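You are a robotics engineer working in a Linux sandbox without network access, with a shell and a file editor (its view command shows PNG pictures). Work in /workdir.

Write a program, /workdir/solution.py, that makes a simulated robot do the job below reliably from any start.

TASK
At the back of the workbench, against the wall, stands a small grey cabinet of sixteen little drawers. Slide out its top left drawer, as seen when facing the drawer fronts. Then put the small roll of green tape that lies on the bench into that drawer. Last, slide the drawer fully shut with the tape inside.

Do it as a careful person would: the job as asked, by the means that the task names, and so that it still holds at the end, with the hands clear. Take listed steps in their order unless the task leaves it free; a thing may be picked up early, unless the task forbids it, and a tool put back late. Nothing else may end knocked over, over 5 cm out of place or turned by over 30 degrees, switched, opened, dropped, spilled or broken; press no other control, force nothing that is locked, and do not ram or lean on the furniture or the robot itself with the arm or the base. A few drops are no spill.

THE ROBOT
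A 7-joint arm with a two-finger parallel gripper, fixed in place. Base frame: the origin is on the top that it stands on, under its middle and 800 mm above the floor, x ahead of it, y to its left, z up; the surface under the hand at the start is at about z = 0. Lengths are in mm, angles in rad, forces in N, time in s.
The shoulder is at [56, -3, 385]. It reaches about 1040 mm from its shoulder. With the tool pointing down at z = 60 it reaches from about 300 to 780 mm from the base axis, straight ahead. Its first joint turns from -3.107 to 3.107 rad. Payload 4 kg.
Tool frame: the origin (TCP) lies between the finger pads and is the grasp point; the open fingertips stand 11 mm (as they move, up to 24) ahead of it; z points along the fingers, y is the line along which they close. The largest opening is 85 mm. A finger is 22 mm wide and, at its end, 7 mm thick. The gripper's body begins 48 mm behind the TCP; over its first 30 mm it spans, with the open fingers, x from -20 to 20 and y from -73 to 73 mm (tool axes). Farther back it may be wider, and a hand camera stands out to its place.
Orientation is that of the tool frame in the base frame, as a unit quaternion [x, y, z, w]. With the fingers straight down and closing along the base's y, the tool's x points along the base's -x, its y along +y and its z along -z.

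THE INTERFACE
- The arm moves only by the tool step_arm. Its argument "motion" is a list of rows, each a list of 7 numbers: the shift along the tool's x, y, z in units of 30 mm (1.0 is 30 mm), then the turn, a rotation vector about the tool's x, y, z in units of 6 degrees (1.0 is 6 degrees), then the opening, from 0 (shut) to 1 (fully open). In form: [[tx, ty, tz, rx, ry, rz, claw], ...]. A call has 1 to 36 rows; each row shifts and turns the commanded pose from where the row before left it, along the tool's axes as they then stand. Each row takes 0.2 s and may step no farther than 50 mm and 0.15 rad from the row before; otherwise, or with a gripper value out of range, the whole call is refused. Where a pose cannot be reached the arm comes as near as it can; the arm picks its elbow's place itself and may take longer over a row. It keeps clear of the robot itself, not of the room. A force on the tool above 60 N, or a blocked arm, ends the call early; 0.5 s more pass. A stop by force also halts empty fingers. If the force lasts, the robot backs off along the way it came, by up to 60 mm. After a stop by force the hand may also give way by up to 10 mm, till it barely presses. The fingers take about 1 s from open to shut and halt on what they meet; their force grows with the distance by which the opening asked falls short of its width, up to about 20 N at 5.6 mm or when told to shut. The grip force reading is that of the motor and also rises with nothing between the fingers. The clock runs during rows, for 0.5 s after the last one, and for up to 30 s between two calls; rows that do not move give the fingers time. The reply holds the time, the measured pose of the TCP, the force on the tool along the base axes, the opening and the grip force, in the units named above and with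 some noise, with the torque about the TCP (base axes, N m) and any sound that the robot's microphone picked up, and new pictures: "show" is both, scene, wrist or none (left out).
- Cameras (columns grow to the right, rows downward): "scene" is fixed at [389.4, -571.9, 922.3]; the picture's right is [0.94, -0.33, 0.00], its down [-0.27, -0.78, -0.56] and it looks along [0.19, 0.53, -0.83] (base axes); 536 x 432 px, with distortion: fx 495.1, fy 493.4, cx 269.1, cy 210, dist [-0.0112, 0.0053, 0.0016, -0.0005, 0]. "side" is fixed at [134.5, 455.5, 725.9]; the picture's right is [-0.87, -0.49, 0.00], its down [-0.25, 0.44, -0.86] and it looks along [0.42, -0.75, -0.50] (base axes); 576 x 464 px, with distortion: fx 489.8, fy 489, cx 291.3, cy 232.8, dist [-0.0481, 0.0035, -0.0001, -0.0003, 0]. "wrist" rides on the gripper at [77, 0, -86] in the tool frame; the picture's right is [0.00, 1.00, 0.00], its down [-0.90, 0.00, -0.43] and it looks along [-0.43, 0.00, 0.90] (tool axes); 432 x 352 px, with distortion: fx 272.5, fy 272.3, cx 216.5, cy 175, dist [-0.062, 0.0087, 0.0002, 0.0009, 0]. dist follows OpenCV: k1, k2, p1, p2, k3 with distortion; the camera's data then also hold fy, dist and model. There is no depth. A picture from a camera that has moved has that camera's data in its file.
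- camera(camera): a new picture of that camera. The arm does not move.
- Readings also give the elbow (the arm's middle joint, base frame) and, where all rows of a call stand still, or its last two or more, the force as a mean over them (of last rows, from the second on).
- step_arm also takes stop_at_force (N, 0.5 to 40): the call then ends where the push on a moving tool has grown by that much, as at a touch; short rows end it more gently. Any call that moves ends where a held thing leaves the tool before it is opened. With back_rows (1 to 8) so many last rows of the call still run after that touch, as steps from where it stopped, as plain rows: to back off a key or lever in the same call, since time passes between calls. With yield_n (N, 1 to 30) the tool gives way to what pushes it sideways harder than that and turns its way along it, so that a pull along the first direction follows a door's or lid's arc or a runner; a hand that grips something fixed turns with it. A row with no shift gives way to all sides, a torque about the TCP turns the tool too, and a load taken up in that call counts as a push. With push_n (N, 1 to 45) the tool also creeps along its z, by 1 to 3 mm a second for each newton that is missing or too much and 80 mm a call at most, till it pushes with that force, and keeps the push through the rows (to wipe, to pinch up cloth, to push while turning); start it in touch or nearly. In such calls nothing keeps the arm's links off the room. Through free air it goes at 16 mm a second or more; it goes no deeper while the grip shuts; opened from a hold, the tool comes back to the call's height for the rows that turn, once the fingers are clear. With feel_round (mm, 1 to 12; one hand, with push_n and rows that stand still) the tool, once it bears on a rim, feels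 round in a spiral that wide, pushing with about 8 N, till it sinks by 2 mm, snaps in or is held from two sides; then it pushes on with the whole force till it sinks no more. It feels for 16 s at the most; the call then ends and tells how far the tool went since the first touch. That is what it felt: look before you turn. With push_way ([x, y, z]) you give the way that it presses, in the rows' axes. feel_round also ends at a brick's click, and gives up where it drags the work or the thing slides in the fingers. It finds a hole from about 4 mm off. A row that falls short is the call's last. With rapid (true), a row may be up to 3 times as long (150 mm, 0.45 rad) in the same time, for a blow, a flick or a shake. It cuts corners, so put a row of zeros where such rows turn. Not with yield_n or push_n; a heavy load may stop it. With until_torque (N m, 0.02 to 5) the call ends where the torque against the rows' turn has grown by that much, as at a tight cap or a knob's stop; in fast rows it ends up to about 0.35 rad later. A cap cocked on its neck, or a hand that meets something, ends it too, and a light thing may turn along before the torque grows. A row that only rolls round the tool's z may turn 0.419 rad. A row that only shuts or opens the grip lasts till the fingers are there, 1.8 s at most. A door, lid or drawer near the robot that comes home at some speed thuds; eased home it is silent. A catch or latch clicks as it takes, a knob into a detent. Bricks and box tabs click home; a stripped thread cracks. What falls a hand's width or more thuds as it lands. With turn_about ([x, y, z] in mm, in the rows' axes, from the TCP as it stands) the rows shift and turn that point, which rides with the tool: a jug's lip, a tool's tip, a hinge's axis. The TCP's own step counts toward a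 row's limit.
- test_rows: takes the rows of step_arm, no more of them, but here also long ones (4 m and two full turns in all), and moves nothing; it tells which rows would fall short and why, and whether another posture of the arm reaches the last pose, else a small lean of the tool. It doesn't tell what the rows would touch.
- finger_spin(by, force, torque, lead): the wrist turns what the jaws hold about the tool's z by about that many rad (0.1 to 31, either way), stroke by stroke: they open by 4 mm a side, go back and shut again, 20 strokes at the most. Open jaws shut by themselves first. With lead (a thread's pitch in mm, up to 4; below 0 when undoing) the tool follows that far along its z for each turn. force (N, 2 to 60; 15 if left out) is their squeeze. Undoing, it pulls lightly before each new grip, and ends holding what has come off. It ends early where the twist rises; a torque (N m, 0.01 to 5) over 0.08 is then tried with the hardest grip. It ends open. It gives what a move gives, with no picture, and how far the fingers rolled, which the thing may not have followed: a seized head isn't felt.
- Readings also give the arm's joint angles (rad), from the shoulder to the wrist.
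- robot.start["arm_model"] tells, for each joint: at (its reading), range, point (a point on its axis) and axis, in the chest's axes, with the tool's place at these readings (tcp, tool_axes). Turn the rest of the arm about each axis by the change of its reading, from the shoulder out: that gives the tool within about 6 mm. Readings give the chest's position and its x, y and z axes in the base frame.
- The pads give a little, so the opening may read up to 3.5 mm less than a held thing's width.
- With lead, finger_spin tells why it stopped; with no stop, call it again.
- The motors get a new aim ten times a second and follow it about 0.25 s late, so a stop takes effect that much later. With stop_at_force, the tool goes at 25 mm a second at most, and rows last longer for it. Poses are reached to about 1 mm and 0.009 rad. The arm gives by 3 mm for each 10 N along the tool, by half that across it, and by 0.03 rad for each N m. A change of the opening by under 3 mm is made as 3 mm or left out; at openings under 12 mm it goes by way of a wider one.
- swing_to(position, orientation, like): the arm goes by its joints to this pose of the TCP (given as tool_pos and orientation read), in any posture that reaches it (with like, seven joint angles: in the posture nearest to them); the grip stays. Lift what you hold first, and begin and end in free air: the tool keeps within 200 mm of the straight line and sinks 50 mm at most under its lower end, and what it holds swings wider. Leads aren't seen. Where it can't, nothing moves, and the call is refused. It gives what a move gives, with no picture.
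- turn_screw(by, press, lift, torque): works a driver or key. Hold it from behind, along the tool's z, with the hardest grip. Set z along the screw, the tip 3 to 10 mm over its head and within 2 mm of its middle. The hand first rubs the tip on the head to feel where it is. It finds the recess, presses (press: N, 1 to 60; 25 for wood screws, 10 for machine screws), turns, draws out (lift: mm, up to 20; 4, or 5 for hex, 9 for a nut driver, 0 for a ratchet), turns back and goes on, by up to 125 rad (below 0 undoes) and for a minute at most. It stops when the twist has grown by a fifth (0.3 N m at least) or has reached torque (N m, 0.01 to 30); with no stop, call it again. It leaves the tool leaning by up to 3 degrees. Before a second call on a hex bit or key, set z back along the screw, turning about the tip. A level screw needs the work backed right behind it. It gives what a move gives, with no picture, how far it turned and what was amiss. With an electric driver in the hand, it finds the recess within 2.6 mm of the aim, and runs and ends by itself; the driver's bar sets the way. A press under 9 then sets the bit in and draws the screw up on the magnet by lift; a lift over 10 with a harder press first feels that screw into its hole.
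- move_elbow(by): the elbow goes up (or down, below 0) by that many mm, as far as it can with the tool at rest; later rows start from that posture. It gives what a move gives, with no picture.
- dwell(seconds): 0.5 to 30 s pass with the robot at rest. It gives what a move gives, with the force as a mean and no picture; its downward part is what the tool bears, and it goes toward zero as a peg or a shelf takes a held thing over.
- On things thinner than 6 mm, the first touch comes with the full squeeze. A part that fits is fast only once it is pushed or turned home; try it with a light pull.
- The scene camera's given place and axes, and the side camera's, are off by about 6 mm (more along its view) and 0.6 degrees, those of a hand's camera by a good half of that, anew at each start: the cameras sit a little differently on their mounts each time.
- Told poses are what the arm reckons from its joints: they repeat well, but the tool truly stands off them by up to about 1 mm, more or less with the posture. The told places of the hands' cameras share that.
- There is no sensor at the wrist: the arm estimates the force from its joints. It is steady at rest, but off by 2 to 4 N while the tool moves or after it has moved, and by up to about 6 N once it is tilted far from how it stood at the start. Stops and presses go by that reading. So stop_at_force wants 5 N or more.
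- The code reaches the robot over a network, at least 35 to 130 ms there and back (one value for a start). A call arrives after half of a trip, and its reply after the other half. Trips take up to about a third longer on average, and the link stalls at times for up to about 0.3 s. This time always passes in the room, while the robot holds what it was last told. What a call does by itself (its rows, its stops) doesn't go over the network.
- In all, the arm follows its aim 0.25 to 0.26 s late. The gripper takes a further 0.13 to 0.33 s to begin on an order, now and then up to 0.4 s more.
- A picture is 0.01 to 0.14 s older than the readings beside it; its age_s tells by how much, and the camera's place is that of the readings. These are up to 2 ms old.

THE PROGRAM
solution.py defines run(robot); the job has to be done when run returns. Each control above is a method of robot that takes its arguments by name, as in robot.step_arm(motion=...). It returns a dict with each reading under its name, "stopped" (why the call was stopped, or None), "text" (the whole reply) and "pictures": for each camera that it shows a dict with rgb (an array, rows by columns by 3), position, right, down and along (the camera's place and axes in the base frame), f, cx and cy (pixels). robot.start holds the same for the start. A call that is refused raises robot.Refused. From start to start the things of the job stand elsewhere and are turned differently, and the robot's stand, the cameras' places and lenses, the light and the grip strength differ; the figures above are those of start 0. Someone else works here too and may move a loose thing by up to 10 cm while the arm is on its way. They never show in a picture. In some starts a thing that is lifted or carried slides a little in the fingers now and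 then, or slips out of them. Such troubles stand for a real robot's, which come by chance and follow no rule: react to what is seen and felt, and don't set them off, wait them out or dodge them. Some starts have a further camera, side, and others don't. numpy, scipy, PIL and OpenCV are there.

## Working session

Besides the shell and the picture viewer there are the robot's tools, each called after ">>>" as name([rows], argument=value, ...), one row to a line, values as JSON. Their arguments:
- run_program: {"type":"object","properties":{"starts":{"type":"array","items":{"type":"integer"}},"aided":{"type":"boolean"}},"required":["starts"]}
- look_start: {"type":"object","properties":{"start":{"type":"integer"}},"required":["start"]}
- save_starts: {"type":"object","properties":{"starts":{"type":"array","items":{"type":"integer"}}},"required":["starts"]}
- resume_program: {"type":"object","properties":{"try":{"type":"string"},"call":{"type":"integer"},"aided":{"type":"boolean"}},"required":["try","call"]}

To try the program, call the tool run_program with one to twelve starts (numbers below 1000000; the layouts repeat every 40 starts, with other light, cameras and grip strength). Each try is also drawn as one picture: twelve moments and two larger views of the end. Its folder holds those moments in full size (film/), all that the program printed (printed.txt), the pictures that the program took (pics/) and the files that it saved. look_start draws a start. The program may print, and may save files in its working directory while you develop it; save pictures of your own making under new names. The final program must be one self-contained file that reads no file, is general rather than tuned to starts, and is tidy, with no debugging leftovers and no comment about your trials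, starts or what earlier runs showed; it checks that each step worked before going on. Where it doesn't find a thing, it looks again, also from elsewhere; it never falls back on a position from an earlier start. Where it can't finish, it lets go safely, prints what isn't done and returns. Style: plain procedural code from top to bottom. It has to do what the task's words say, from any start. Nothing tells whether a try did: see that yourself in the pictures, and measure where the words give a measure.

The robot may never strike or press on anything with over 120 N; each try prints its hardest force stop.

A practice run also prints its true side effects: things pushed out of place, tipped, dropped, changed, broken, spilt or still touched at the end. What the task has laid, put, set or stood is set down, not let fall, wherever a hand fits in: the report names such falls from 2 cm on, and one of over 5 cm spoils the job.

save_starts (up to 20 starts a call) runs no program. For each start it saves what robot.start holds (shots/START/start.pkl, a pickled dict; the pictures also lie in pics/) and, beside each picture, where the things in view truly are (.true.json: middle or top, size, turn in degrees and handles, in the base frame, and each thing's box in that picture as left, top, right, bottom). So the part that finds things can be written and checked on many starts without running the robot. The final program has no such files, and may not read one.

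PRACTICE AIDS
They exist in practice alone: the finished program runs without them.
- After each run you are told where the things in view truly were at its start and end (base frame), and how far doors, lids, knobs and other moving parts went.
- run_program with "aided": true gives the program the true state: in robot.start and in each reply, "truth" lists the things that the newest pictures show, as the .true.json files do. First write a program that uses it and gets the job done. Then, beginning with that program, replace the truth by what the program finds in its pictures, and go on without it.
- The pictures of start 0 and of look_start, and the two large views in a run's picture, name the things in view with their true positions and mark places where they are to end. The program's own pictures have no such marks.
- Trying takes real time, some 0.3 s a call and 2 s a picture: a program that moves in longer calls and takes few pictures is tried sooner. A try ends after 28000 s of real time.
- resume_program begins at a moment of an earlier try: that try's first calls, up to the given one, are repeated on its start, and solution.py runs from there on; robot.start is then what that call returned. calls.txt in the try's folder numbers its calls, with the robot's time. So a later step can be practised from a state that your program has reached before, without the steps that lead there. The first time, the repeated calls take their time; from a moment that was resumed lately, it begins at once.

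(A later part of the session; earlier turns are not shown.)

>>> run_program(starts=[72,112,100,101,102,103,104,105,106,107,108,109])

```text
start 72: the program ran to its end; ended at 147 s after 61 calls; force stops 0; side effects: none; picture: runs/026_start72/film.png
truly, at the start (base frame, mm): top left small parts cabinet drawer middle [8.0, 734.0, 248.0], slid to 0.0 (shut 0.0, open 125.0); insulating tape middle [132.0, 223.0, 10.0], turned -116.0 degrees; top left small parts cabinet drawer inside top [6.0, 735.0, 231.0], turned 45.0 degrees
truly, at the end (base frame, mm): top left small parts cabinet drawer middle [8.0, 734.0, 248.0], slid to -0.0 (shut 0.0, open 125.0); insulating tape middle [-2.0, 740.0, 240.0], turned 131.0 degrees; top left small parts cabinet drawer inside top [6.0, 735.0, 231.0], turned 45.0 degrees; paint brush middle [170.0, 552.0, 8.0], turned 137.0 degrees; wire brush middle [99.0, 509.0, 20.0], turned 132.0 degrees; tin of touch-up primer middle [247.0, 615.0, 14.0], turned 135.0 degrees; second left small parts cabinet drawer middle [8.0, 734.0, 175.0], slid to 0.0 (shut 0.0, open 125.0); top second small parts cabinet drawer middle [76.0, 803.0, 248.0], slid to 0.0 (shut 0.0, open 125.0); second second small parts cabinet drawer middle [76.0, 803.0, 175.0], slid to 0.0 (shut 0.0, open 125.0); 13 mm spanner middle [85.0, 410.0, 4.0], turned 139.0 degrees; third left small parts cabinet drawer middle [8.0, 734.0, 102.0], slid to 0.0 (shut 0.0, open 125.0); third second small parts cabinet drawer middle [76.0, 803.0, 102.0], slid to 0.0 (shut 0.0, open 125.0); top third small parts cabinet drawer middle [145.0, 871.0, 248.0], slid to 0.0 (shut 0.0, open 125.0); second third small parts cabinet drawer middle [145.0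, 871.0, 175.0], slid to 0.0 (shut 0.0, open 125.0); cotton rag middle [357.0, 713.0, 1.0], its own corners [[515.0, 722.0, 1.0], [379.0, 867.0, 1.0], [206.0, 704.0, 1.0], [341.0, 560.0, 2.0]], 100% lying open; bottom left small parts cabinet drawer middle [8.0, 734.0, 29.0], slid to 0.0 (shut 0.0, open 125.0)
truly, parts that move: top left small parts cabinet drawer slides from 0 (shut) to 125 (open) mm: 0 at the start, 0 to 124.8 on the way, -0 at the end; top second small parts cabinet drawer slides from 0 (shut) to 125 (open) mm: 0 at the start, 0 to 0 on the way, 0 at the end; second left small parts cabinet drawer slides from 0 (shut) to 125 (open) mm: 0 at the start, 0 to 0 on the way, 0 at the end; second second small parts cabinet drawer slides from 0 (shut) to 125 (open) mm: 0 at the start, 0 to 0 on the way, 0 at the end; top third small parts cabinet drawer slides from 0 (shut) to 125 (open) mm: 0 at the start, 0 to 0 on the way, 0 at the end; second third small parts cabinet drawer slides from 0 (shut) to 125 (open) mm: 0 at the start, 0 to 0 on the way, 0 at the end; third left small parts cabinet drawer slides from 0 (shut) to 125 (open) mm: 0 at the start, 0 to 0 on the way, 0 at the end; third second small parts cabinet drawer slides from 0 (shut) to 125 (open) mm: 0 at the start, 0 to 0 on the way, 0 at the end
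Done: the tape lies in the top left drawer, and the drawer is shut.

start 112: the program ran to its end; ended at 145 s after 63 calls; force stops 0; side effects: none; picture: runs/026_start112/film.png
truly, at the start (base frame, mm): top left small parts cabinet drawer middle [8.0, 734.0, 248.0], slid to 0.0 (shut 0.0, open 125.0); insulating tape middle [132.0, 223.0, 10.0], turned -116.0 degrees; top left small parts cabinet drawer inside top [6.0, 735.0, 231.0], turned 45.0 degrees
truly, at the end (base frame, mm): top left small parts cabinet drawer middle [8.0, 734.0, 248.0], slid to -0.0 (shut 0.0, open 125.0); insulating tape middle [2.0, 738.0, 240.0], turned 137.0 degrees; top left small parts cabinet drawer inside top [6.0, 735.0, 231.0], turned 45.0 degrees; paint brush middle [170.0, 552.0, 8.0], turned 137.0 degrees; wire brush middle [99.0, 509.0, 20.0], turned 132.0 degrees; tin of touch-up primer middle [247.0, 615.0, 14.0], turned 135.0 degrees; second left small parts cabinet drawer middle [8.0, 734.0, 175.0], slid to 0.0 (shut 0.0, open 125.0); top second small parts cabinet drawer middle [76.0, 803.0, 248.0], slid to 0.0 (shut 0.0, open 125.0); second second small parts cabinet drawer middle [76.0, 803.0, 175.0], slid to 0.0 (shut 0.0, open 125.0); 13 mm spanner middle [85.0, 410.0, 4.0], turned 139.0 degrees; third left small parts cabinet drawer middle [8.0, 734.0, 102.0], slid to 0.0 (shut 0.0, open 125.0); third second small parts cabinet drawer middle [76.0, 803.0, 102.0], slid to 0.0 (shut 0.0, open 125.0); top third small parts cabinet drawer middle [145.0, 871.0, 248.0], slid to 0.0 (shut 0.0, open 125.0); second third small parts cabinet drawer middle [145.0, 871.0, 175.0], slid to 0.0 (shut 0.0, open 125.0); cotton rag middle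 [357.0, 713.0, 1.0], its own corners [[515.0, 722.0, 1.0], [379.0, 867.0, 1.0], [206.0, 704.0, 1.0], [341.0, 560.0, 2.0]], 100% lying open; bottom left small parts cabinet drawer middle [8.0, 734.0, 29.0], slid to 0.0 (shut 0.0, open 125.0)
truly, parts that move: top left small parts cabinet drawer slides from 0 (shut) to 125 (open) mm: 0 at the start, 0 to 124.8 on the way, -0 at the end; top second small parts cabinet drawer slides from 0 (shut) to 125 (open) mm: 0 at the start, 0 to 0 on the way, 0 at the end; second left small parts cabinet drawer slides from 0 (shut) to 125 (open) mm: 0 at the start, 0 to 0 on the way, 0 at the end; second second small parts cabinet drawer slides from 0 (shut) to 125 (open) mm: 0 at the start, 0 to 0 on the way, 0 at the end; top third small parts cabinet drawer slides from 0 (shut) to 125 (open) mm: 0 at the start, 0 to 0 on the way, 0 at the end; second third small parts cabinet drawer slides from 0 (shut) to 125 (open) mm: 0 at the start, 0 to 0 on the way, 0 at the end; third left small parts cabinet drawer slides from 0 (shut) to 125 (open) mm: 0 at the start, 0 to 0 on the way, 0 at the end; third second small parts cabinet drawer slides from 0 (shut) to 125 (open) mm: 0 at the start, 0 to 0 on the way, 0 at the end
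Done: the tape lies in the top left drawer, and the drawer is shut.

start 100: the program ran to its end; ended at 110 s after 52 calls; force stops 0; side effects: none; picture: runs/026_start100/film.png
truly, at the start (base frame, mm): top left small parts cabinet drawer middle [514.0, -624.0, 248.0], slid to 0.0 (shut 0.0, open 125.0); insulating tape middle [73.0, -237.0, 10.0], turned 24.0 degrees
truly, at the end (base frame, mm): top left small parts cabinet drawer middle [514.0, -624.0, 248.0], slid to -0.0 (shut 0.0, open 125.0); insulating tape middle [527.0, -623.0, 240.0], turned -77.0 degrees; top left small parts cabinet drawer inside top [516.0, -624.0, 231.0], turned -90.0 degrees; paint brush middle [270.0, -610.0, 8.0], turned 2.0 degrees; wire brush middle [290.0, -530.0, 20.0], turned -3.0 degrees; tin of touch-up primer middle [260.0, -710.0, 14.0], turned 0.0 degrees; second left small parts cabinet drawer middle [514.0, -624.0, 175.0], slid to 0.0 (shut 0.0, open 125.0); top second small parts cabinet drawer middle [514.0, -721.0, 248.0], slid to 0.0 (shut 0.0, open 125.0); second second small parts cabinet drawer middle [514.0, -721.0, 175.0], slid to 0.0 (shut 0.0, open 125.0); 13 mm spanner middle [230.0, -450.0, 4.0], turned 4.0 degrees; third left small parts cabinet drawer middle [514.0, -624.0, 102.0], slid to 0.0 (shut 0.0, open 125.0); third second small parts cabinet drawer middle [514.0, -721.0, 102.0], slid to 0.0 (shut 0.0, open 125.0); top third small parts cabinet drawer middle [514.0, -818.0, 248.0], slid to 0.0 (shut 0.0, open 125.0); second third small parts cabinet drawer middle [514.0, -818.0, 175.0], slid to 0.0 (shut 0.0, open 125.0); cotton rag middle [252.0, -856.0, 1.0], its own corners [[146.0, -975.0, 1.0], [345.0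, -981.0, 1.0], [352.0, -743.0, 1.0], [155.0, -737.0, 2.0]], 100% lying open; bottom left small parts cabinet drawer middle [514.0, -624.0, 29.0], slid to 0.0 (shut 0.0, open 125.0)
truly, parts that move: top left small parts cabinet drawer slides from 0 (shut) to 125 (open) mm: 0 at the start, 0 to 124.8 on the way, -0 at the end; top second small parts cabinet drawer slides from 0 (shut) to 125 (open) mm: 0 at the start, 0 to 0 on the way, 0 at the end; second left small parts cabinet drawer slides from 0 (shut) to 125 (open) mm: 0 at the start, 0 to 0 on the way, 0 at the end; second second small parts cabinet drawer slides from 0 (shut) to 125 (open) mm: 0 at the start, 0 to 0 on the way, 0 at the end; top third small parts cabinet drawer slides from 0 (shut) to 125 (open) mm: 0 at the start, 0 to 0 on the way, 0 at the end; third left small parts cabinet drawer slides from 0 (shut) to 125 (open) mm: 0 at the start, 0 to 0 on the way, 0 at the end; second third small parts cabinet drawer slides from 0 (shut) to 125 (open) mm: 0 at the start, 0 to 0 on the way, 0 at the end; third second small parts cabinet drawer slides from 0 (shut) to 125 (open) mm: 0 at the start, 0 to 0 on the way, 0 at the end
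Done: the tape lies in the top left drawer, and the drawer is shut.

start 101: the program ran to its end; ended at 124 s after 50 calls; force stops 0; side effects: none; picture: runs/026_start101/film.png
truly, at the start (base frame, mm): top left small parts cabinet drawer middle [78.0, 805.0, 248.0], slid to 0.0 (shut 0.0, open 125.0); insulating tape middle [161.0, 240.0, 10.0], turned 165.0 degrees; top left small parts cabinet drawer inside top [77.0, 806.0, 231.0], turned 45.0 degrees
truly, at the end (base frame, mm): top left small parts cabinet drawer middle [78.0, 805.0, 248.0], slid to -0.0 (shut 0.0, open 125.0); insulating tape middle [66.0, 814.0, 240.0], turned 10.0 degrees; top left small parts cabinet drawer inside top [77.0, 806.0, 231.0], turned 45.0 degrees; paint brush middle [240.0, 622.0, 8.0], turned 137.0 degrees; wire brush middle [170.0, 580.0, 20.0], turned 132.0 degrees; tin of touch-up primer middle [318.0, 686.0, 14.0], turned 135.0 degrees; second left small parts cabinet drawer middle [78.0, 805.0, 175.0], slid to 0.0 (shut 0.0, open 125.0); top second small parts cabinet drawer middle [147.0, 874.0, 248.0], slid to 0.0 (shut 0.0, open 125.0); second second small parts cabinet drawer middle [147.0, 874.0, 175.0], slid to 0.0 (shut 0.0, open 125.0); 13 mm spanner middle [155.0, 481.0, 4.0], turned 139.0 degrees; third left small parts cabinet drawer middle [78.0, 805.0, 102.0], slid to 0.0 (shut 0.0, open 125.0); third second small parts cabinet drawer middle [147.0, 874.0, 102.0], slid to 0.0 (shut 0.0, open 125.0); top third small parts cabinet drawer middle [215.0, 942.0, 248.0], slid to 0.0 (shut 0.0, open 125.0); second third small parts cabinet drawer middle [215.0, 942.0, 175.0], slid to 0.0 (shut 0.0, open 125.0); cotton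 rag middle [427.0, 783.0, 1.0], its own corners [[586.0, 793.0, 1.0], [450.0, 938.0, 1.0], [277.0, 774.0, 1.0], [411.0, 631.0, 2.0]], 100% lying open; bottom left small parts cabinet drawer middle [78.0, 805.0, 29.0], slid to 0.0 (shut 0.0, open 125.0)
truly, parts that move: top left small parts cabinet drawer slides from 0 (shut) to 125 (open) mm: 0 at the start, 0 to 124.8 on the way, -0 at the end; top second small parts cabinet drawer slides from 0 (shut) to 125 (open) mm: 0 at the start, 0 to 0 on the way, 0 at the end; second left small parts cabinet drawer slides from 0 (shut) to 125 (open) mm: 0 at the start, 0 to 0 on the way, 0 at the end; second second small parts cabinet drawer slides from 0 (shut) to 125 (open) mm: 0 at the start, 0 to 0 on the way, 0 at the end; top third small parts cabinet drawer slides from 0 (shut) to 125 (open) mm: 0 at the start, 0 to 0 on the way, 0 at the end; third left small parts cabinet drawer slides from 0 (shut) to 125 (open) mm: 0 at the start, 0 to 0 on the way, 0 at the end; second third small parts cabinet drawer slides from 0 (shut) to 125 (open) mm: 0 at the start, 0 to 0 on the way, 0 at the end; third second small parts cabinet drawer slides from 0 (shut) to 125 (open) mm: 0 at the start, 0 to 0 on the way, 0 at the end
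Done: the tape lies in the top left drawer, and the drawer is shut.

start 102: the program ran to its end; ended at 122 s after 50 calls; force stops 0; side effects: none; picture: runs/026_start102/film.png
truly, at the start (base frame, mm): top left small parts cabinet drawer middle [149.0, 876.0, 248.0], slid to 0.0 (shut 0.0, open 125.0); insulating tape middle [250.0, 239.0, 10.0], turned -69.0 degrees; top left small parts cabinet drawer inside top [148.0, 877.0, 231.0], turned 45.0 degrees; M8 nut middle [79.0, 327.0, 57.0], turned 139.0 degrees; M8 nut middle [-30.0, 422.0, 57.0], turned 139.0 degrees; short strap of the bolted bracket middle [28.0, 369.0, 26.0], turned 139.0 degrees; M8 nut middle [-22.0, 538.0, 59.0], turned 131.0 degrees; M8 nut middle [-70.0, 516.0, 59.0], turned 140.0 degrees
truly, at the end (base frame, mm): top left small parts cabinet drawer middle [149.0, 876.0, 248.0], slid to -0.0 (shut 0.0, open 125.0); insulating tape middle [134.0, 887.0, 240.0], turned 180.0 degrees; top left small parts cabinet drawer inside top [148.0, 877.0, 231.0], turned 45.0 degrees; paint brush middle [311.0, 693.0, 8.0], turned 137.0 degrees; wire brush middle [240.0, 651.0, 20.0], turned 132.0 degrees; tin of touch-up primer middle [389.0, 757.0, 14.0], turned 135.0 degrees; second left small parts cabinet drawer middle [149.0, 876.0, 175.0], slid to 0.0 (shut 0.0, open 125.0); top second small parts cabinet drawer middle [218.0, 944.0, 248.0], slid to 0.0 (shut 0.0, open 125.0); second second small parts cabinet drawer middle [218.0, 944.0, 175.0], slid to 0.0 (shut 0.0, open 125.0); 13 mm spanner middle [226.0, 551.0, 4.0], turned 139.0 degrees; third left small parts cabinet drawer middle [149.0, 876.0, 102.0], slid to 0.0 (shut 0.0, open 125.0);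 third second small parts cabinet drawer middle [218.0, 944.0, 102.0], slid to 0.0 (shut 0.0, open 125.0); top third small parts cabinet drawer middle [286.0, 1013.0, 248.0], slid to 0.0 (shut 0.0, open 125.0); second third small parts cabinet drawer middle [286.0, 1013.0, 175.0], slid to 0.0 (shut 0.0, open 125.0); cotton rag middle [498.0, 854.0, 1.0], its own corners [[657.0, 864.0, 1.0], [520.0, 1009.0, 1.0], [348.0, 845.0, 1.0], [482.0, 701.0, 2.0]], 100% lying open; bottom left small parts cabinet drawer middle [149.0, 876.0, 29.0], slid to 0.0 (shut 0.0, open 125.0)
truly, parts that move: top left small parts cabinet drawer slides from 0 (shut) to 125 (open) mm: 0 at the start, 0 to 124.8 on the way, -0 at the end; top second small parts cabinet drawer slides from 0 (shut) to 125 (open) mm: 0 at the start, 0 to 0 on the way, 0 at the end; second left small parts cabinet drawer slides from 0 (shut) to 125 (open) mm: 0 at the start, 0 to 0 on the way, 0 at the end; second second small parts cabinet drawer slides from 0 (shut) to 125 (open) mm: 0 at the start, 0 to 0 on the way, 0 at the end; top third small parts cabinet drawer slides from 0 (shut) to 125 (open) mm: 0 at the start, 0 to 0 on the way, 0 at the end; second third small parts cabinet drawer slides from 0 (shut) to 125 (open) mm: 0 at the start, 0 to 0 on the way, 0 at the end; third left small parts cabinet drawer slides from 0 (shut) to 125 (open) mm: 0 at the start, 0 to 0 on the way, 0 at the end; third second small parts cabinet drawer slides from 0 (shut) to 125 (open) mm: 0 at the start, 0 to 0 on the way, 0 at the end
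Done: the tape lies in the top left drawer, and the drawer is shut.

start 103: the program ran to its end; ended at 117 s after 51 calls; force stops 0; side effects: none; picture: runs/026_start103/film.png
truly, at the start (base frame, mm): top left small parts cabinet drawer middle [514.0, -474.0, 248.0], slid to 0.0 (shut 0.0, open 125.0); insulating tape middle [23.0, -293.0, 10.0], turned 10.0 degrees; top left small parts cabinet drawer inside top [516.0, -474.0, 231.0], turned -90.0 degrees; M8 nut middle [396.0, -115.0, 59.0], turned -4.0 degrees; M8 nut middle [414.0, -65.0, 59.0], turned 5.0 degrees; second left small parts cabinet drawer middle [514.0, -474.0, 175.0], slid to 0.0 (shut 0.0, open 125.0); M8 nut middle [540.0, -125.0, 59.0], turned -4.0 degrees; M8 nut middle [510.0, -57.0, 59.0], turned 5.0 degrees; empty oil can middle [510.0, -290.0, 93.0], turned 0.0 degrees; bare short strap middle [462.0, -180.0, 32.0], turned 3.0 degrees; M8 nut middle [319.0, -27.0, 57.0], turned 4.0 degrees; two-nut long strap middle [468.0, -120.0, 32.0], turned -4.0 degrees; two-nut short strap middle [462.0, -61.0, 32.0], turned 5.0 degrees; top second small parts cabinet drawer middle [514.0, -571.0, 248.0], slid to 0.0 (shut 0.0, open 125.0); third left small parts cabinet drawer middle [514.0, -474.0, 102.0], slid to 0.0 (shut 0.0, open 125.0); scuffed angle middle [249.0, -195.0, 25.0], turned 3.0 degrees
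truly, at the end (base frame, mm): top left small parts cabinet drawer middle [514.0, -474.0, 248.0], slid to -0.0 (shut 0.0, open 125.0); insulating tape middle [530.0, -474.0, 240.0], turned -74.0 degrees; top left small parts cabinet drawer inside top [516.0, -474.0, 231.0], turned -90.0 degrees; paint brush middle [270.0, -460.0, 8.0], turned 2.0 degrees; wire brush middle [290.0, -380.0, 20.0], turned -3.0 degrees; tin of touch-up primer middle [260.0, -560.0, 14.0], turned 0.0 degrees; second left small parts cabinet drawer middle [514.0, -474.0, 175.0], slid to 0.0 (shut 0.0, open 125.0); top second small parts cabinet drawer middle [514.0, -571.0, 248.0], slid to 0.0 (shut 0.0, open 125.0); second second small parts cabinet drawer middle [514.0, -571.0, 175.0], slid to 0.0 (shut 0.0, open 125.0); 13 mm spanner middle [230.0, -300.0, 4.0], turned 4.0 degrees; third left small parts cabinet drawer middle [514.0, -474.0, 102.0], slid to 0.0 (shut 0.0, open 125.0); third second small parts cabinet drawer middle [514.0, -571.0, 102.0], slid to 0.0 (shut 0.0, open 125.0); top third small parts cabinet drawer middle [514.0, -668.0, 248.0], slid to 0.0 (shut 0.0, open 125.0); second third small parts cabinet drawer middle [514.0, -668.0, 175.0], slid to 0.0 (shut 0.0, open 125.0); cotton rag middle [252.0, -706.0, 1.0], its own corners [[146.0, -825.0, 1.0], [345.0, -831.0, 1.0], [352.0, -593.0, 1.0], [155.0, -587.0, 2.0]], 100% lying open; bottom left small parts cabinet drawer middle [514.0, -474.0, 29.0], slid to 0.0 (shut 0.0, open 125.0)
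truly, parts that move: top left small parts cabinet drawer slides from 0 (shut) to 125 (open) mm: 0 at the start, 0 to 124.8 on the way, -0 at the end; second left small parts cabinet drawer slides from 0 (shut) to 125 (open) mm: 0 at the start, 0 to 0 on the way, 0 at the end; top second small parts cabinet drawer slides from 0 (shut) to 125 (open) mm: 0 at the start, 0 to 0 on the way, 0 at the end; third left small parts cabinet drawer slides from 0 (shut) to 125 (open) mm: 0 at the start, 0 to 0 on the way, 0 at the end; second second small parts cabinet drawer slides from 0 (shut) to 125 (open) mm: 0 at the start, 0 to 0 on the way, 0 at the end; top third small parts cabinet drawer slides from 0 (shut) to 125 (open) mm: 0 at the start, 0 to 0 on the way, 0 at the end; second third small parts cabinet drawer slides from 0 (shut) to 125 (open) mm: 0 at the start, 0 to 0 on the way, 0 at the end; third second small parts cabinet drawer slides from 0 (shut) to 125 (open) mm: 0 at the start, 0 to 0 on the way, 0 at the end
Done: the tape lies in the top left drawer, and the drawer is shut.

start 104: the program ran to its end; ended at 116 s after 57 calls; force stops 0; side effects: none; picture: runs/026_start104/film.png
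truly, at the start (base frame, mm): top left small parts cabinet drawer middle [805.0, -78.0, 248.0], slid to 0.0 (shut 0.0, open 125.0); insulating tape middle [250.0, -310.0, 10.0], turned -147.0 degrees; top left small parts cabinet drawer inside top [806.0, -77.0, 231.0], turned -45.0 degrees
truly, at the end (base frame, mm): top left small parts cabinet drawer middle [805.0, -78.0, 248.0], slid to -0.0 (shut 0.0, open 125.0); insulating tape middle [814.0, -66.0, 240.0], turned 150.0 degrees; top left small parts cabinet drawer inside top [806.0, -77.0, 231.0], turned -45.0 degrees; paint brush middle [622.0, -241.0, 8.0], turned 47.0 degrees; wire brush middle [580.0, -170.0, 20.0], turned 42.0 degrees; tin of touch-up primer middle [686.0, -318.0, 14.0], turned 45.0 degrees; second left small parts cabinet drawer middle [805.0, -78.0, 175.0], slid to 0.0 (shut 0.0, open 125.0); top second small parts cabinet drawer middle [874.0, -147.0, 248.0], slid to 0.0 (shut 0.0, open 125.0); second second small parts cabinet drawer middle [874.0, -147.0, 175.0], slid to 0.0 (shut 0.0, open 125.0); 13 mm spanner middle [481.0, -155.0, 4.0], turned 49.0 degrees; third left small parts cabinet drawer middle [805.0, -78.0, 102.0], slid to 0.0 (shut 0.0, open 125.0); third second small parts cabinet drawer middle [874.0, -147.0, 102.0], slid to 0.0 (shut 0.0, open 125.0); top third small parts cabinet drawer middle [942.0, -216.0, 248.0], slid to 0.0 (shut 0.0, open 125.0); second third small parts cabinet drawer middle [942.0, -216.0, 175.0], slid to 0.0 (shut 0.0, open 125.0); cotton rag middle [783.0, -427.0, 1.0], its own corners [[793.0, -586.0, 1.0], [938.0, -450.0, 1.0], [774.0, -277.0, 1.0], [630.0, -411.0, 2.0]], 100% lying open; bottom left small parts cabinet drawer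 middle [805.0, -78.0, 29.0], slid to 0.0 (shut 0.0, open 125.0)
truly, parts that move: top left small parts cabinet drawer slides from 0 (shut) to 125 (open) mm: 0 at the start, 0 to 124.8 on the way, -0 at the end; top second small parts cabinet drawer slides from 0 (shut) to 125 (open) mm: 0 at the start, 0 to 0 on the way, 0 at the end; second left small parts cabinet drawer slides from 0 (shut) to 125 (open) mm: 0 at the start, 0 to 0 on the way, 0 at the end; second second small parts cabinet drawer slides from 0 (shut) to 125 (open) mm: 0 at the start, 0 to 0 on the way, 0 at the end; top third small parts cabinet drawer slides from 0 (shut) to 125 (open) mm: 0 at the start, 0 to 0 on the way, 0 at the end; third left small parts cabinet drawer slides from 0 (shut) to 125 (open) mm: 0 at the start, 0 to 0 on the way, 0 at the end; second third small parts cabinet drawer slides from 0 (shut) to 125 (open) mm: 0 at the start, 0 to 0 on the way, 0 at the end; third second small parts cabinet drawer slides from 0 (shut) to 125 (open) mm: 0 at the start, 0 to 0 on the way, 0 at the end
Done: the tape lies in the top left drawer, and the drawer is shut.

start 105: the program ran to its end; ended at 110 s after 47 calls; force stops 0; side effects: none; picture: runs/026_start105/film.png
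truly, at the start (base frame, mm): top left small parts cabinet drawer middle [474.0, 514.0, 248.0], slid to 0.0 (shut 0.0, open 125.0); insulating tape middle [350.0, -70.0, 10.0], turned 84.0 degrees; top left small parts cabinet drawer inside top [474.0, 515.0, 231.0], turned 0.0 degrees; short strap of the bolted bracket middle [31.0, 241.0, 26.0], turned 94.0 degrees
truly, at the end (base frame, mm): top left small parts cabinet drawer middle [474.0, 514.0, 248.0], slid to -0.0 (shut 0.0, open 125.0); insulating tape middle [474.0, 525.0, 240.0], turned 6.0 degrees; top left small parts cabinet drawer inside top [474.0, 515.0, 231.0], turned 0.0 degrees; paint brush middle [460.0, 270.0, 8.0], turned 92.0 degrees; wire brush middle [380.0, 290.0, 20.0], turned 87.0 degrees; tin of touch-up primer middle [560.0, 260.0, 14.0], turned 90.0 degrees; second left small parts cabinet drawer middle [474.0, 514.0, 175.0], slid to 0.0 (shut 0.0, open 125.0); top second small parts cabinet drawer middle [571.0, 514.0, 248.0], slid to 0.0 (shut 0.0, open 125.0); second second small parts cabinet drawer middle [571.0, 514.0, 175.0], slid to 0.0 (shut 0.0, open 125.0); 13 mm spanner middle [300.0, 230.0, 4.0], turned 94.0 degrees; third left small parts cabinet drawer middle [474.0, 514.0, 102.0], slid to 0.0 (shut 0.0, open 125.0); third second small parts cabinet drawer middle [571.0, 514.0, 102.0], slid to 0.0 (shut 0.0, open 125.0); top third small parts cabinet drawer middle [668.0, 514.0, 248.0], slid to 0.0 (shut 0.0, open 125.0); second third small parts cabinet drawer middle [668.0, 514.0, 175.0], slid to 0.0 (shut 0.0, open 125.0); cotton rag middle [706.0, 252.0, 1.0], its own corners [[825.0, 146.0, 1.0], [831.0, 345.0, 1.0], [593.0, 352.0, 1.0], [587.0, 155.0, 2.0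]], 100% lying open; bottom left small parts cabinet drawer middle [474.0, 514.0, 29.0], slid to 0.0 (shut 0.0, open 125.0)
truly, parts that move: top left small parts cabinet drawer slides from 0 (shut) to 125 (open) mm: 0 at the start, 0 to 124.8 on the way, -0 at the end; top second small parts cabinet drawer slides from 0 (shut) to 125 (open) mm: 0 at the start, 0 to 0 on the way, 0 at the end; second left small parts cabinet drawer slides from 0 (shut) to 125 (open) mm: 0 at the start, 0 to 0 on the way, 0 at the end; second second small parts cabinet drawer slides from 0 (shut) to 125 (open) mm: 0 at the start, 0 to 0 on the way, 0 at the end; top third small parts cabinet drawer slides from 0 (shut) to 125 (open) mm: 0 at the start, 0 to 0 on the way, 0 at the end; second third small parts cabinet drawer slides from 0 (shut) to 125 (open) mm: 0 at the start, 0 to 0 on the way, 0 at the end; third left small parts cabinet drawer slides from 0 (shut) to 125 (open) mm: 0 at the start, 0 to 0 on the way, 0 at the end; third second small parts cabinet drawer slides from 0 (shut) to 125 (open) mm: 0 at the start, 0 to 0 on the way, 0 at the end
Done: the tape lies in the top left drawer, and the drawer is shut.

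start 106: the program ran to its end; ended at 124 s after 51 calls; force stops 0; side effects: none; picture: runs/026_start106/film.png
truly, at the start (base frame, mm): top left small parts cabinet drawer middle [78.0, 805.0, 248.0], slid to 0.0 (shut 0.0, open 125.0); insulating tape middle [302.0, 244.0, 10.0], turned -49.0 degrees; vice jaw middle [647.0, 484.0, 70.0], slid to -0.0 (shut 0.0, open 80.0); vice screw bar middle [700.0, 431.0, 46.0], turned to -0.0 degrees (shut 0.0, open 200.0)
truly, at the end (base frame, mm): top left small parts cabinet drawer middle [78.0, 805.0, 248.0], slid to -0.0 (shut 0.0, open 125.0); insulating tape middle [65.0, 818.0, 240.0], turned -147.0 degrees; top left small parts cabinet drawer inside top [77.0, 806.0, 231.0], turned 45.0 degrees; paint brush middle [240.0, 622.0, 8.0], turned 137.0 degrees; wire brush middle [170.0, 580.0, 20.0], turned 132.0 degrees; tin of touch-up primer middle [318.0, 686.0, 14.0], turned 135.0 degrees; second left small parts cabinet drawer middle [78.0, 805.0, 175.0], slid to 0.0 (shut 0.0, open 125.0); top second small parts cabinet drawer middle [147.0, 874.0, 248.0], slid to 0.0 (shut 0.0, open 125.0); second second small parts cabinet drawer middle [147.0, 874.0, 175.0], slid to 0.0 (shut 0.0, open 125.0); 13 mm spanner middle [155.0, 481.0, 4.0], turned 139.0 degrees; third left small parts cabinet drawer middle [78.0, 805.0, 102.0], slid to 0.0 (shut 0.0, open 125.0); third second small parts cabinet drawer middle [147.0, 874.0, 102.0], slid to 0.0 (shut 0.0, open 125.0); top third small parts cabinet drawer middle [215.0, 942.0, 248.0], slid to 0.0 (shut 0.0, open 125.0); second third small parts cabinet drawer middle [215.0, 942.0, 175.0], slid to 0.0 (shut 0.0, open 125.0);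 cotton rag middle [427.0, 783.0, 1.0], its own corners [[586.0, 793.0, 1.0], [450.0, 938.0, 1.0], [277.0, 774.0, 1.0], [411.0, 631.0, 2.0]], 100% lying open; bottom left small parts cabinet drawer middle [78.0, 805.0, 29.0], slid to 0.0 (shut 0.0, open 125.0)
truly, parts that move: top left small parts cabinet drawer slides from 0 (shut) to 125 (open) mm: 0 at the start, 0 to 124.8 on the way, -0 at the end; vice jaw slides from 0 (shut) to 80 (open) mm: -0 at the start, -0 to -0 on the way, -0 at the end; vice screw bar turns from 0 (shut) to 200 (open) degrees: -0 at the start, -0 to -0 on the way, -0 at the end; top second small parts cabinet drawer slides from 0 (shut) to 125 (open) mm: 0 at the start, 0 to 0 on the way, 0 at the end; second left small parts cabinet drawer slides from 0 (shut) to 125 (open) mm: 0 at the start, 0 to 0 on the way, 0 at the end; second second small parts cabinet drawer slides from 0 (shut) to 125 (open) mm: 0 at the start, 0 to 0 on the way, 0 at the end; top third small parts cabinet drawer slides from 0 (shut) to 125 (open) mm: 0 at the start, 0 to 0 on the way, 0 at the end; third left small parts cabinet drawer slides from 0 (shut) to 125 (open) mm: 0 at the start, 0 to 0 on the way, 0 at the end
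Done: the tape lies in the top left drawer, and the drawer is shut.

start 107: the program ran to its end; ended at 146 s after 77 calls; force stops 0; side effects: none; picture: runs/026_start107/film.png
truly, at the start (base frame, mm): top left small parts cabinet drawer middle [770.0, -43.0, 248.0], slid to 0.0 (shut 0.0, open 125.0); insulating tape middle [353.0, -237.0, 10.0], turned -24.0 degrees; M8 nut middle [432.0, 128.0, 59.0], turned 41.0 degrees
truly, at the end (base frame, mm): top left small parts cabinet drawer middle [770.0, -43.0, 248.0], slid to -0.0 (shut 0.0, open 125.0); insulating tape middle [779.0, -32.0, 240.0], turned -120.0 degrees; top left small parts cabinet drawer inside top [771.0, -42.0, 231.0], turned -45.0 degrees; paint brush middle [587.0, -205.0, 8.0], turned 47.0 degrees; wire brush middle [544.0, -134.0, 20.0], turned 42.0 degrees; second left small parts cabinet drawer middle [770.0, -43.0, 175.0], slid to 0.0 (shut 0.0, open 125.0); top second small parts cabinet drawer middle [838.0, -112.0, 248.0], slid to 0.0 (shut 0.0, open 125.0); second second small parts cabinet drawer middle [838.0, -112.0, 175.0], slid to 0.0 (shut 0.0, open 125.0); 13 mm spanner middle [445.0, -120.0, 4.0], turned 49.0 degrees; third left small parts cabinet drawer middle [770.0, -43.0, 102.0], slid to 0.0 (shut 0.0, open 125.0); third second small parts cabinet drawer middle [838.0, -112.0, 102.0], slid to 0.0 (shut 0.0, open 125.0); top third small parts cabinet drawer middle [907.0, -180.0, 248.0], slid to 0.0 (shut 0.0, open 125.0); second third small parts cabinet drawer middle [907.0, -180.0, 175.0], slid to 0.0 (shut 0.0, open 125.0); cotton rag middle [748.0, -392.0, 1.0], its own corners [[757.0, -551.0, 1.0], [902.0, -415.0, 1.0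], [739.0, -242.0, 1.0], [595.0, -376.0, 2.0]], 100% lying open; bottom left small parts cabinet drawer middle [770.0, -43.0, 29.0], slid to 0.0 (shut 0.0, open 125.0); scuffed angle middle [384.0, -33.0, 25.0], turned 48.0 degrees
truly, parts that move: top left small parts cabinet drawer slides from 0 (shut) to 125 (open) mm: 0 at the start, 0 to 124.8 on the way, -0 at the end; top second small parts cabinet drawer slides from 0 (shut) to 125 (open) mm: 0 at the start, 0 to 0 on the way, 0 at the end; second left small parts cabinet drawer slides from 0 (shut) to 125 (open) mm: 0 at the start, 0 to 0 on the way, 0 at the end; second second small parts cabinet drawer slides from 0 (shut) to 125 (open) mm: 0 at the start, 0 to 0 on the way, 0 at the end; top third small parts cabinet drawer slides from 0 (shut) to 125 (open) mm: 0 at the start, 0 to 0 on the way, 0 at the end; third left small parts cabinet drawer slides from 0 (shut) to 125 (open) mm: 0 at the start, 0 to 0 on the way, 0 at the end; second third small parts cabinet drawer slides from 0 (shut) to 125 (open) mm: 0 at the start, 0 to 0 on the way, 0 at the end; third second small parts cabinet drawer slides from 0 (shut) to 125 (open) mm: 0 at the start, 0 to 0 on the way, 0 at the end
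Done: the tape lies in the top left drawer, and the drawer is shut.

start 108: the program ran to its end; ended at 116 s after 50 calls; force stops 0; side effects: none; picture: runs/026_start108/film.png
truly, at the start (base frame, mm): top left small parts cabinet drawer middle [770.0, -43.0, 248.0], slid to 0.0 (shut 0.0, open 125.0); insulating tape middle [288.0, -372.0, 10.0], turned -51.0 degrees; top left small parts cabinet drawer inside top [771.0, -42.0, 231.0], turned -45.0 degrees; M8 nut middle [432.0, 128.0, 59.0], turned 41.0 degrees; M8 nut middle [410.0, 176.0, 59.0], turned 50.0 degrees; M8 nut middle [541.0, 223.0, 59.0], turned 41.0 degrees; M8 nut middle [471.0, 250.0, 59.0], turned 50.0 degrees; second left small parts cabinet drawer middle [770.0, -43.0, 175.0], slid to 0.0 (shut 0.0, open 125.0); bare short strap middle [525.0, 128.0, 32.0], turned 48.0 degrees; two-nut long strap middle [486.0, 175.0, 32.0], turned 41.0 degrees; empty oil can middle [636.0, 84.0, 93.0], turned 45.0 degrees; two-nut short strap middle [440.0, 213.0, 32.0], turned 50.0 degrees
truly, at the end (base frame, mm): top left small parts cabinet drawer middle [770.0, -43.0, 248.0], slid to -0.0 (shut 0.0, open 125.0); insulating tape middle [782.0, -28.0, 240.0], turned -124.0 degrees; top left small parts cabinet drawer inside top [771.0, -42.0, 231.0], turned -45.0 degrees; paint brush middle [587.0, -205.0, 8.0], turned 47.0 degrees; wire brush middle [544.0, -134.0, 20.0], turned 42.0 degrees; tin of touch-up primer middle [650.0, -283.0, 14.0], turned 45.0 degrees; second left small parts cabinet drawer middle [770.0, -43.0, 175.0], slid to 0.0 (shut 0.0, open 125.0); top second small parts cabinet drawer middle [838.0, -112.0, 248.0], slid to 0.0 (shut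 0.0, open 125.0); second second small parts cabinet drawer middle [838.0, -112.0, 175.0], slid to 0.0 (shut 0.0, open 125.0); 13 mm spanner middle [445.0, -120.0, 4.0], turned 49.0 degrees; third left small parts cabinet drawer middle [770.0, -43.0, 102.0], slid to 0.0 (shut 0.0, open 125.0); third second small parts cabinet drawer middle [838.0, -112.0, 102.0], slid to 0.0 (shut 0.0, open 125.0); top third small parts cabinet drawer middle [907.0, -180.0, 248.0], slid to 0.0 (shut 0.0, open 125.0); second third small parts cabinet drawer middle [907.0, -180.0, 175.0], slid to 0.0 (shut 0.0, open 125.0); cotton rag middle [748.0, -392.0, 1.0], its own corners [[757.0, -551.0, 1.0], [902.0, -415.0, 1.0], [739.0, -242.0, 1.0], [595.0, -376.0, 2.0]], 100% lying open; bottom left small parts cabinet drawer middle [770.0, -43.0, 29.0], slid to 0.0 (shut 0.0, open 125.0)
truly, parts that move: top left small parts cabinet drawer slides from 0 (shut) to 125 (open) mm: 0 at the start, 0 to 124.8 on the way, -0 at the end; second left small parts cabinet drawer slides from 0 (shut) to 125 (open) mm: 0 at the start, 0 to 0 on the way, 0 at the end; top second small parts cabinet drawer slides from 0 (shut) to 125 (open) mm: 0 at the start, 0 to 0 on the way, 0 at the end; second second small parts cabinet drawer slides from 0 (shut) to 125 (open) mm: 0 at the start, 0 to 0 on the way, 0 at the end; top third small parts cabinet drawer slides from 0 (shut) to 125 (open) mm: 0 at the start, 0 to 0 on the way, 0 at the end; third left small parts cabinet drawer slides from 0 (shut) to 125 (open) mm: 0 at the start, 0 to 0 on the way, 0 at the end; second third small parts cabinet drawer slides from 0 (shut) to 125 (open) mm: 0 at the start, 0 to 0 on the way, 0 at the end; third second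 small parts cabinet drawer slides from 0 (shut) to 125 (open) mm: 0 at the start, 0 to 0 on the way, 0 at the end
Done: the tape lies in the top left drawer, and the drawer is shut.

start 109: the program ran to its end; ended at 104 s after 47 calls; force stops 0; side effects: none; picture: runs/026_start109/film.png
truly, at the start (base frame, mm): top left small parts cabinet drawer middle [770.0, -43.0, 248.0], slid to 0.0 (shut 0.0, open 125.0); insulating tape middle [171.0, -301.0, 10.0], turned -133.0 degrees
truly, at the end (base frame, mm): top left small parts cabinet drawer middle [770.0, -43.0, 248.0], slid to -0.0 (shut 0.0, open 125.0); insulating tape middle [777.0, -33.0, 240.0], turned 156.0 degrees; top left small parts cabinet drawer inside top [771.0, -42.0, 231.0], turned -45.0 degrees; paint brush middle [587.0, -205.0, 8.0], turned 47.0 degrees; wire brush middle [544.0, -134.0, 20.0], turned 42.0 degrees; tin of touch-up primer middle [650.0, -283.0, 14.0], turned 45.0 degrees; second left small parts cabinet drawer middle [770.0, -43.0, 175.0], slid to 0.0 (shut 0.0, open 125.0); top second small parts cabinet drawer middle [838.0, -112.0, 248.0], slid to 0.0 (shut 0.0, open 125.0); second second small parts cabinet drawer middle [838.0, -112.0, 175.0], slid to 0.0 (shut 0.0, open 125.0); 13 mm spanner middle [445.0, -120.0, 4.0], turned 49.0 degrees; third left small parts cabinet drawer middle [770.0, -43.0, 102.0], slid to 0.0 (shut 0.0, open 125.0); third second small parts cabinet drawer middle [838.0, -112.0, 102.0], slid to 0.0 (shut 0.0, open 125.0); top third small parts cabinet drawer middle [907.0, -180.0, 248.0], slid to 0.0 (shut 0.0, open 125.0); second third small parts cabinet drawer middle [907.0, -180.0, 175.0], slid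 to 0.0 (shut 0.0, open 125.0); cotton rag middle [748.0, -392.0, 1.0], its own corners [[757.0, -551.0, 1.0], [902.0, -415.0, 1.0], [739.0, -242.0, 1.0], [595.0, -376.0, 2.0]], 100% lying open; bottom left small parts cabinet drawer middle [770.0, -43.0, 29.0], slid to 0.0 (shut 0.0, open 125.0)
truly, parts that move: top left small parts cabinet drawer slides from 0 (shut) to 125 (open) mm: 0 at the start, 0 to 124.8 on the way, -0 at the end; top second small parts cabinet drawer slides from 0 (shut) to 125 (open) mm: 0 at the start, 0 to 0 on the way, 0 at the end; second left small parts cabinet drawer slides from 0 (shut) to 125 (open) mm: 0 at the start, 0 to 0 on the way, 0 at the end; second second small parts cabinet drawer slides from 0 (shut) to 125 (open) mm: 0 at the start, 0 to 0 on the way, 0 at the end; top third small parts cabinet drawer slides from 0 (shut) to 125 (open) mm: 0 at the start, 0 to 0 on the way, 0 at the end; third left small parts cabinet drawer slides from 0 (shut) to 125 (open) mm: 0 at the start, 0 to 0 on the way, 0 at the end; second third small parts cabinet drawer slides from 0 (shut) to 125 (open) mm: 0 at the start, 0 to 0 on the way, 0 at the end; third second small parts cabinet drawer slides from 0 (shut) to 125 (open) mm: 0 at the start, 0 to 0 on the way, 0 at the end
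Done: the tape lies in the top left drawer, and the drawer is shut.
```

```bash
cd /workdir && cmp solution.py dev/clean3.py && sed -n 18,66p runs/026_start107/calls.txt | cut -c1-170
```

```text
18 48.4 s step_arm
19 48.5 s camera
20 48.6 s camera
21 49.0 s camera
22 53.8 s swing_to
23 55.8 s swing_to
24 59.0 s swing_to
25 59.1 s camera
26 61.0 s step_arm
27 61.1 s camera
28 62.5 s step_arm
29 62.6 s camera
30 63.6 s step_arm
31 63.7 s camera
32 64.5 s step_arm
33 66.4 s step_arm
34 68.2 s step_arm
35 69.0 s step_arm
36 71.1 s step_arm
37 73.1 s step_arm
38 73.2 s camera
39 74.4 s swing_to
40 74.6 s camera
41 76.4 s step_arm
42 76.5 s camera
43 77.4 s step_arm
44 79.2 s step_arm
45 80.8 s step_arm
46 81.6 s step_arm
47 83.7 s step_arm
48 85.7 s step_arm
49 85.8 s camera
50 87.1 s swing_to
51 87.2 s camera
52 89.1 s step_arm
53 89.2 s camera
54 90.1 s step_arm
55 91.9 s step_arm
56 93.3 s step_arm
57 94.1 s step_arm
58 96.2 s step_arm
59 96.3 s camera
60 103.1 s swing_to
61 104.9 s step_arm
62 105.0 s camera
63 108.7 s step_arm
64 110.9 s step_arm
65 112.2 s step_arm
66 114.6 s step_arm
```

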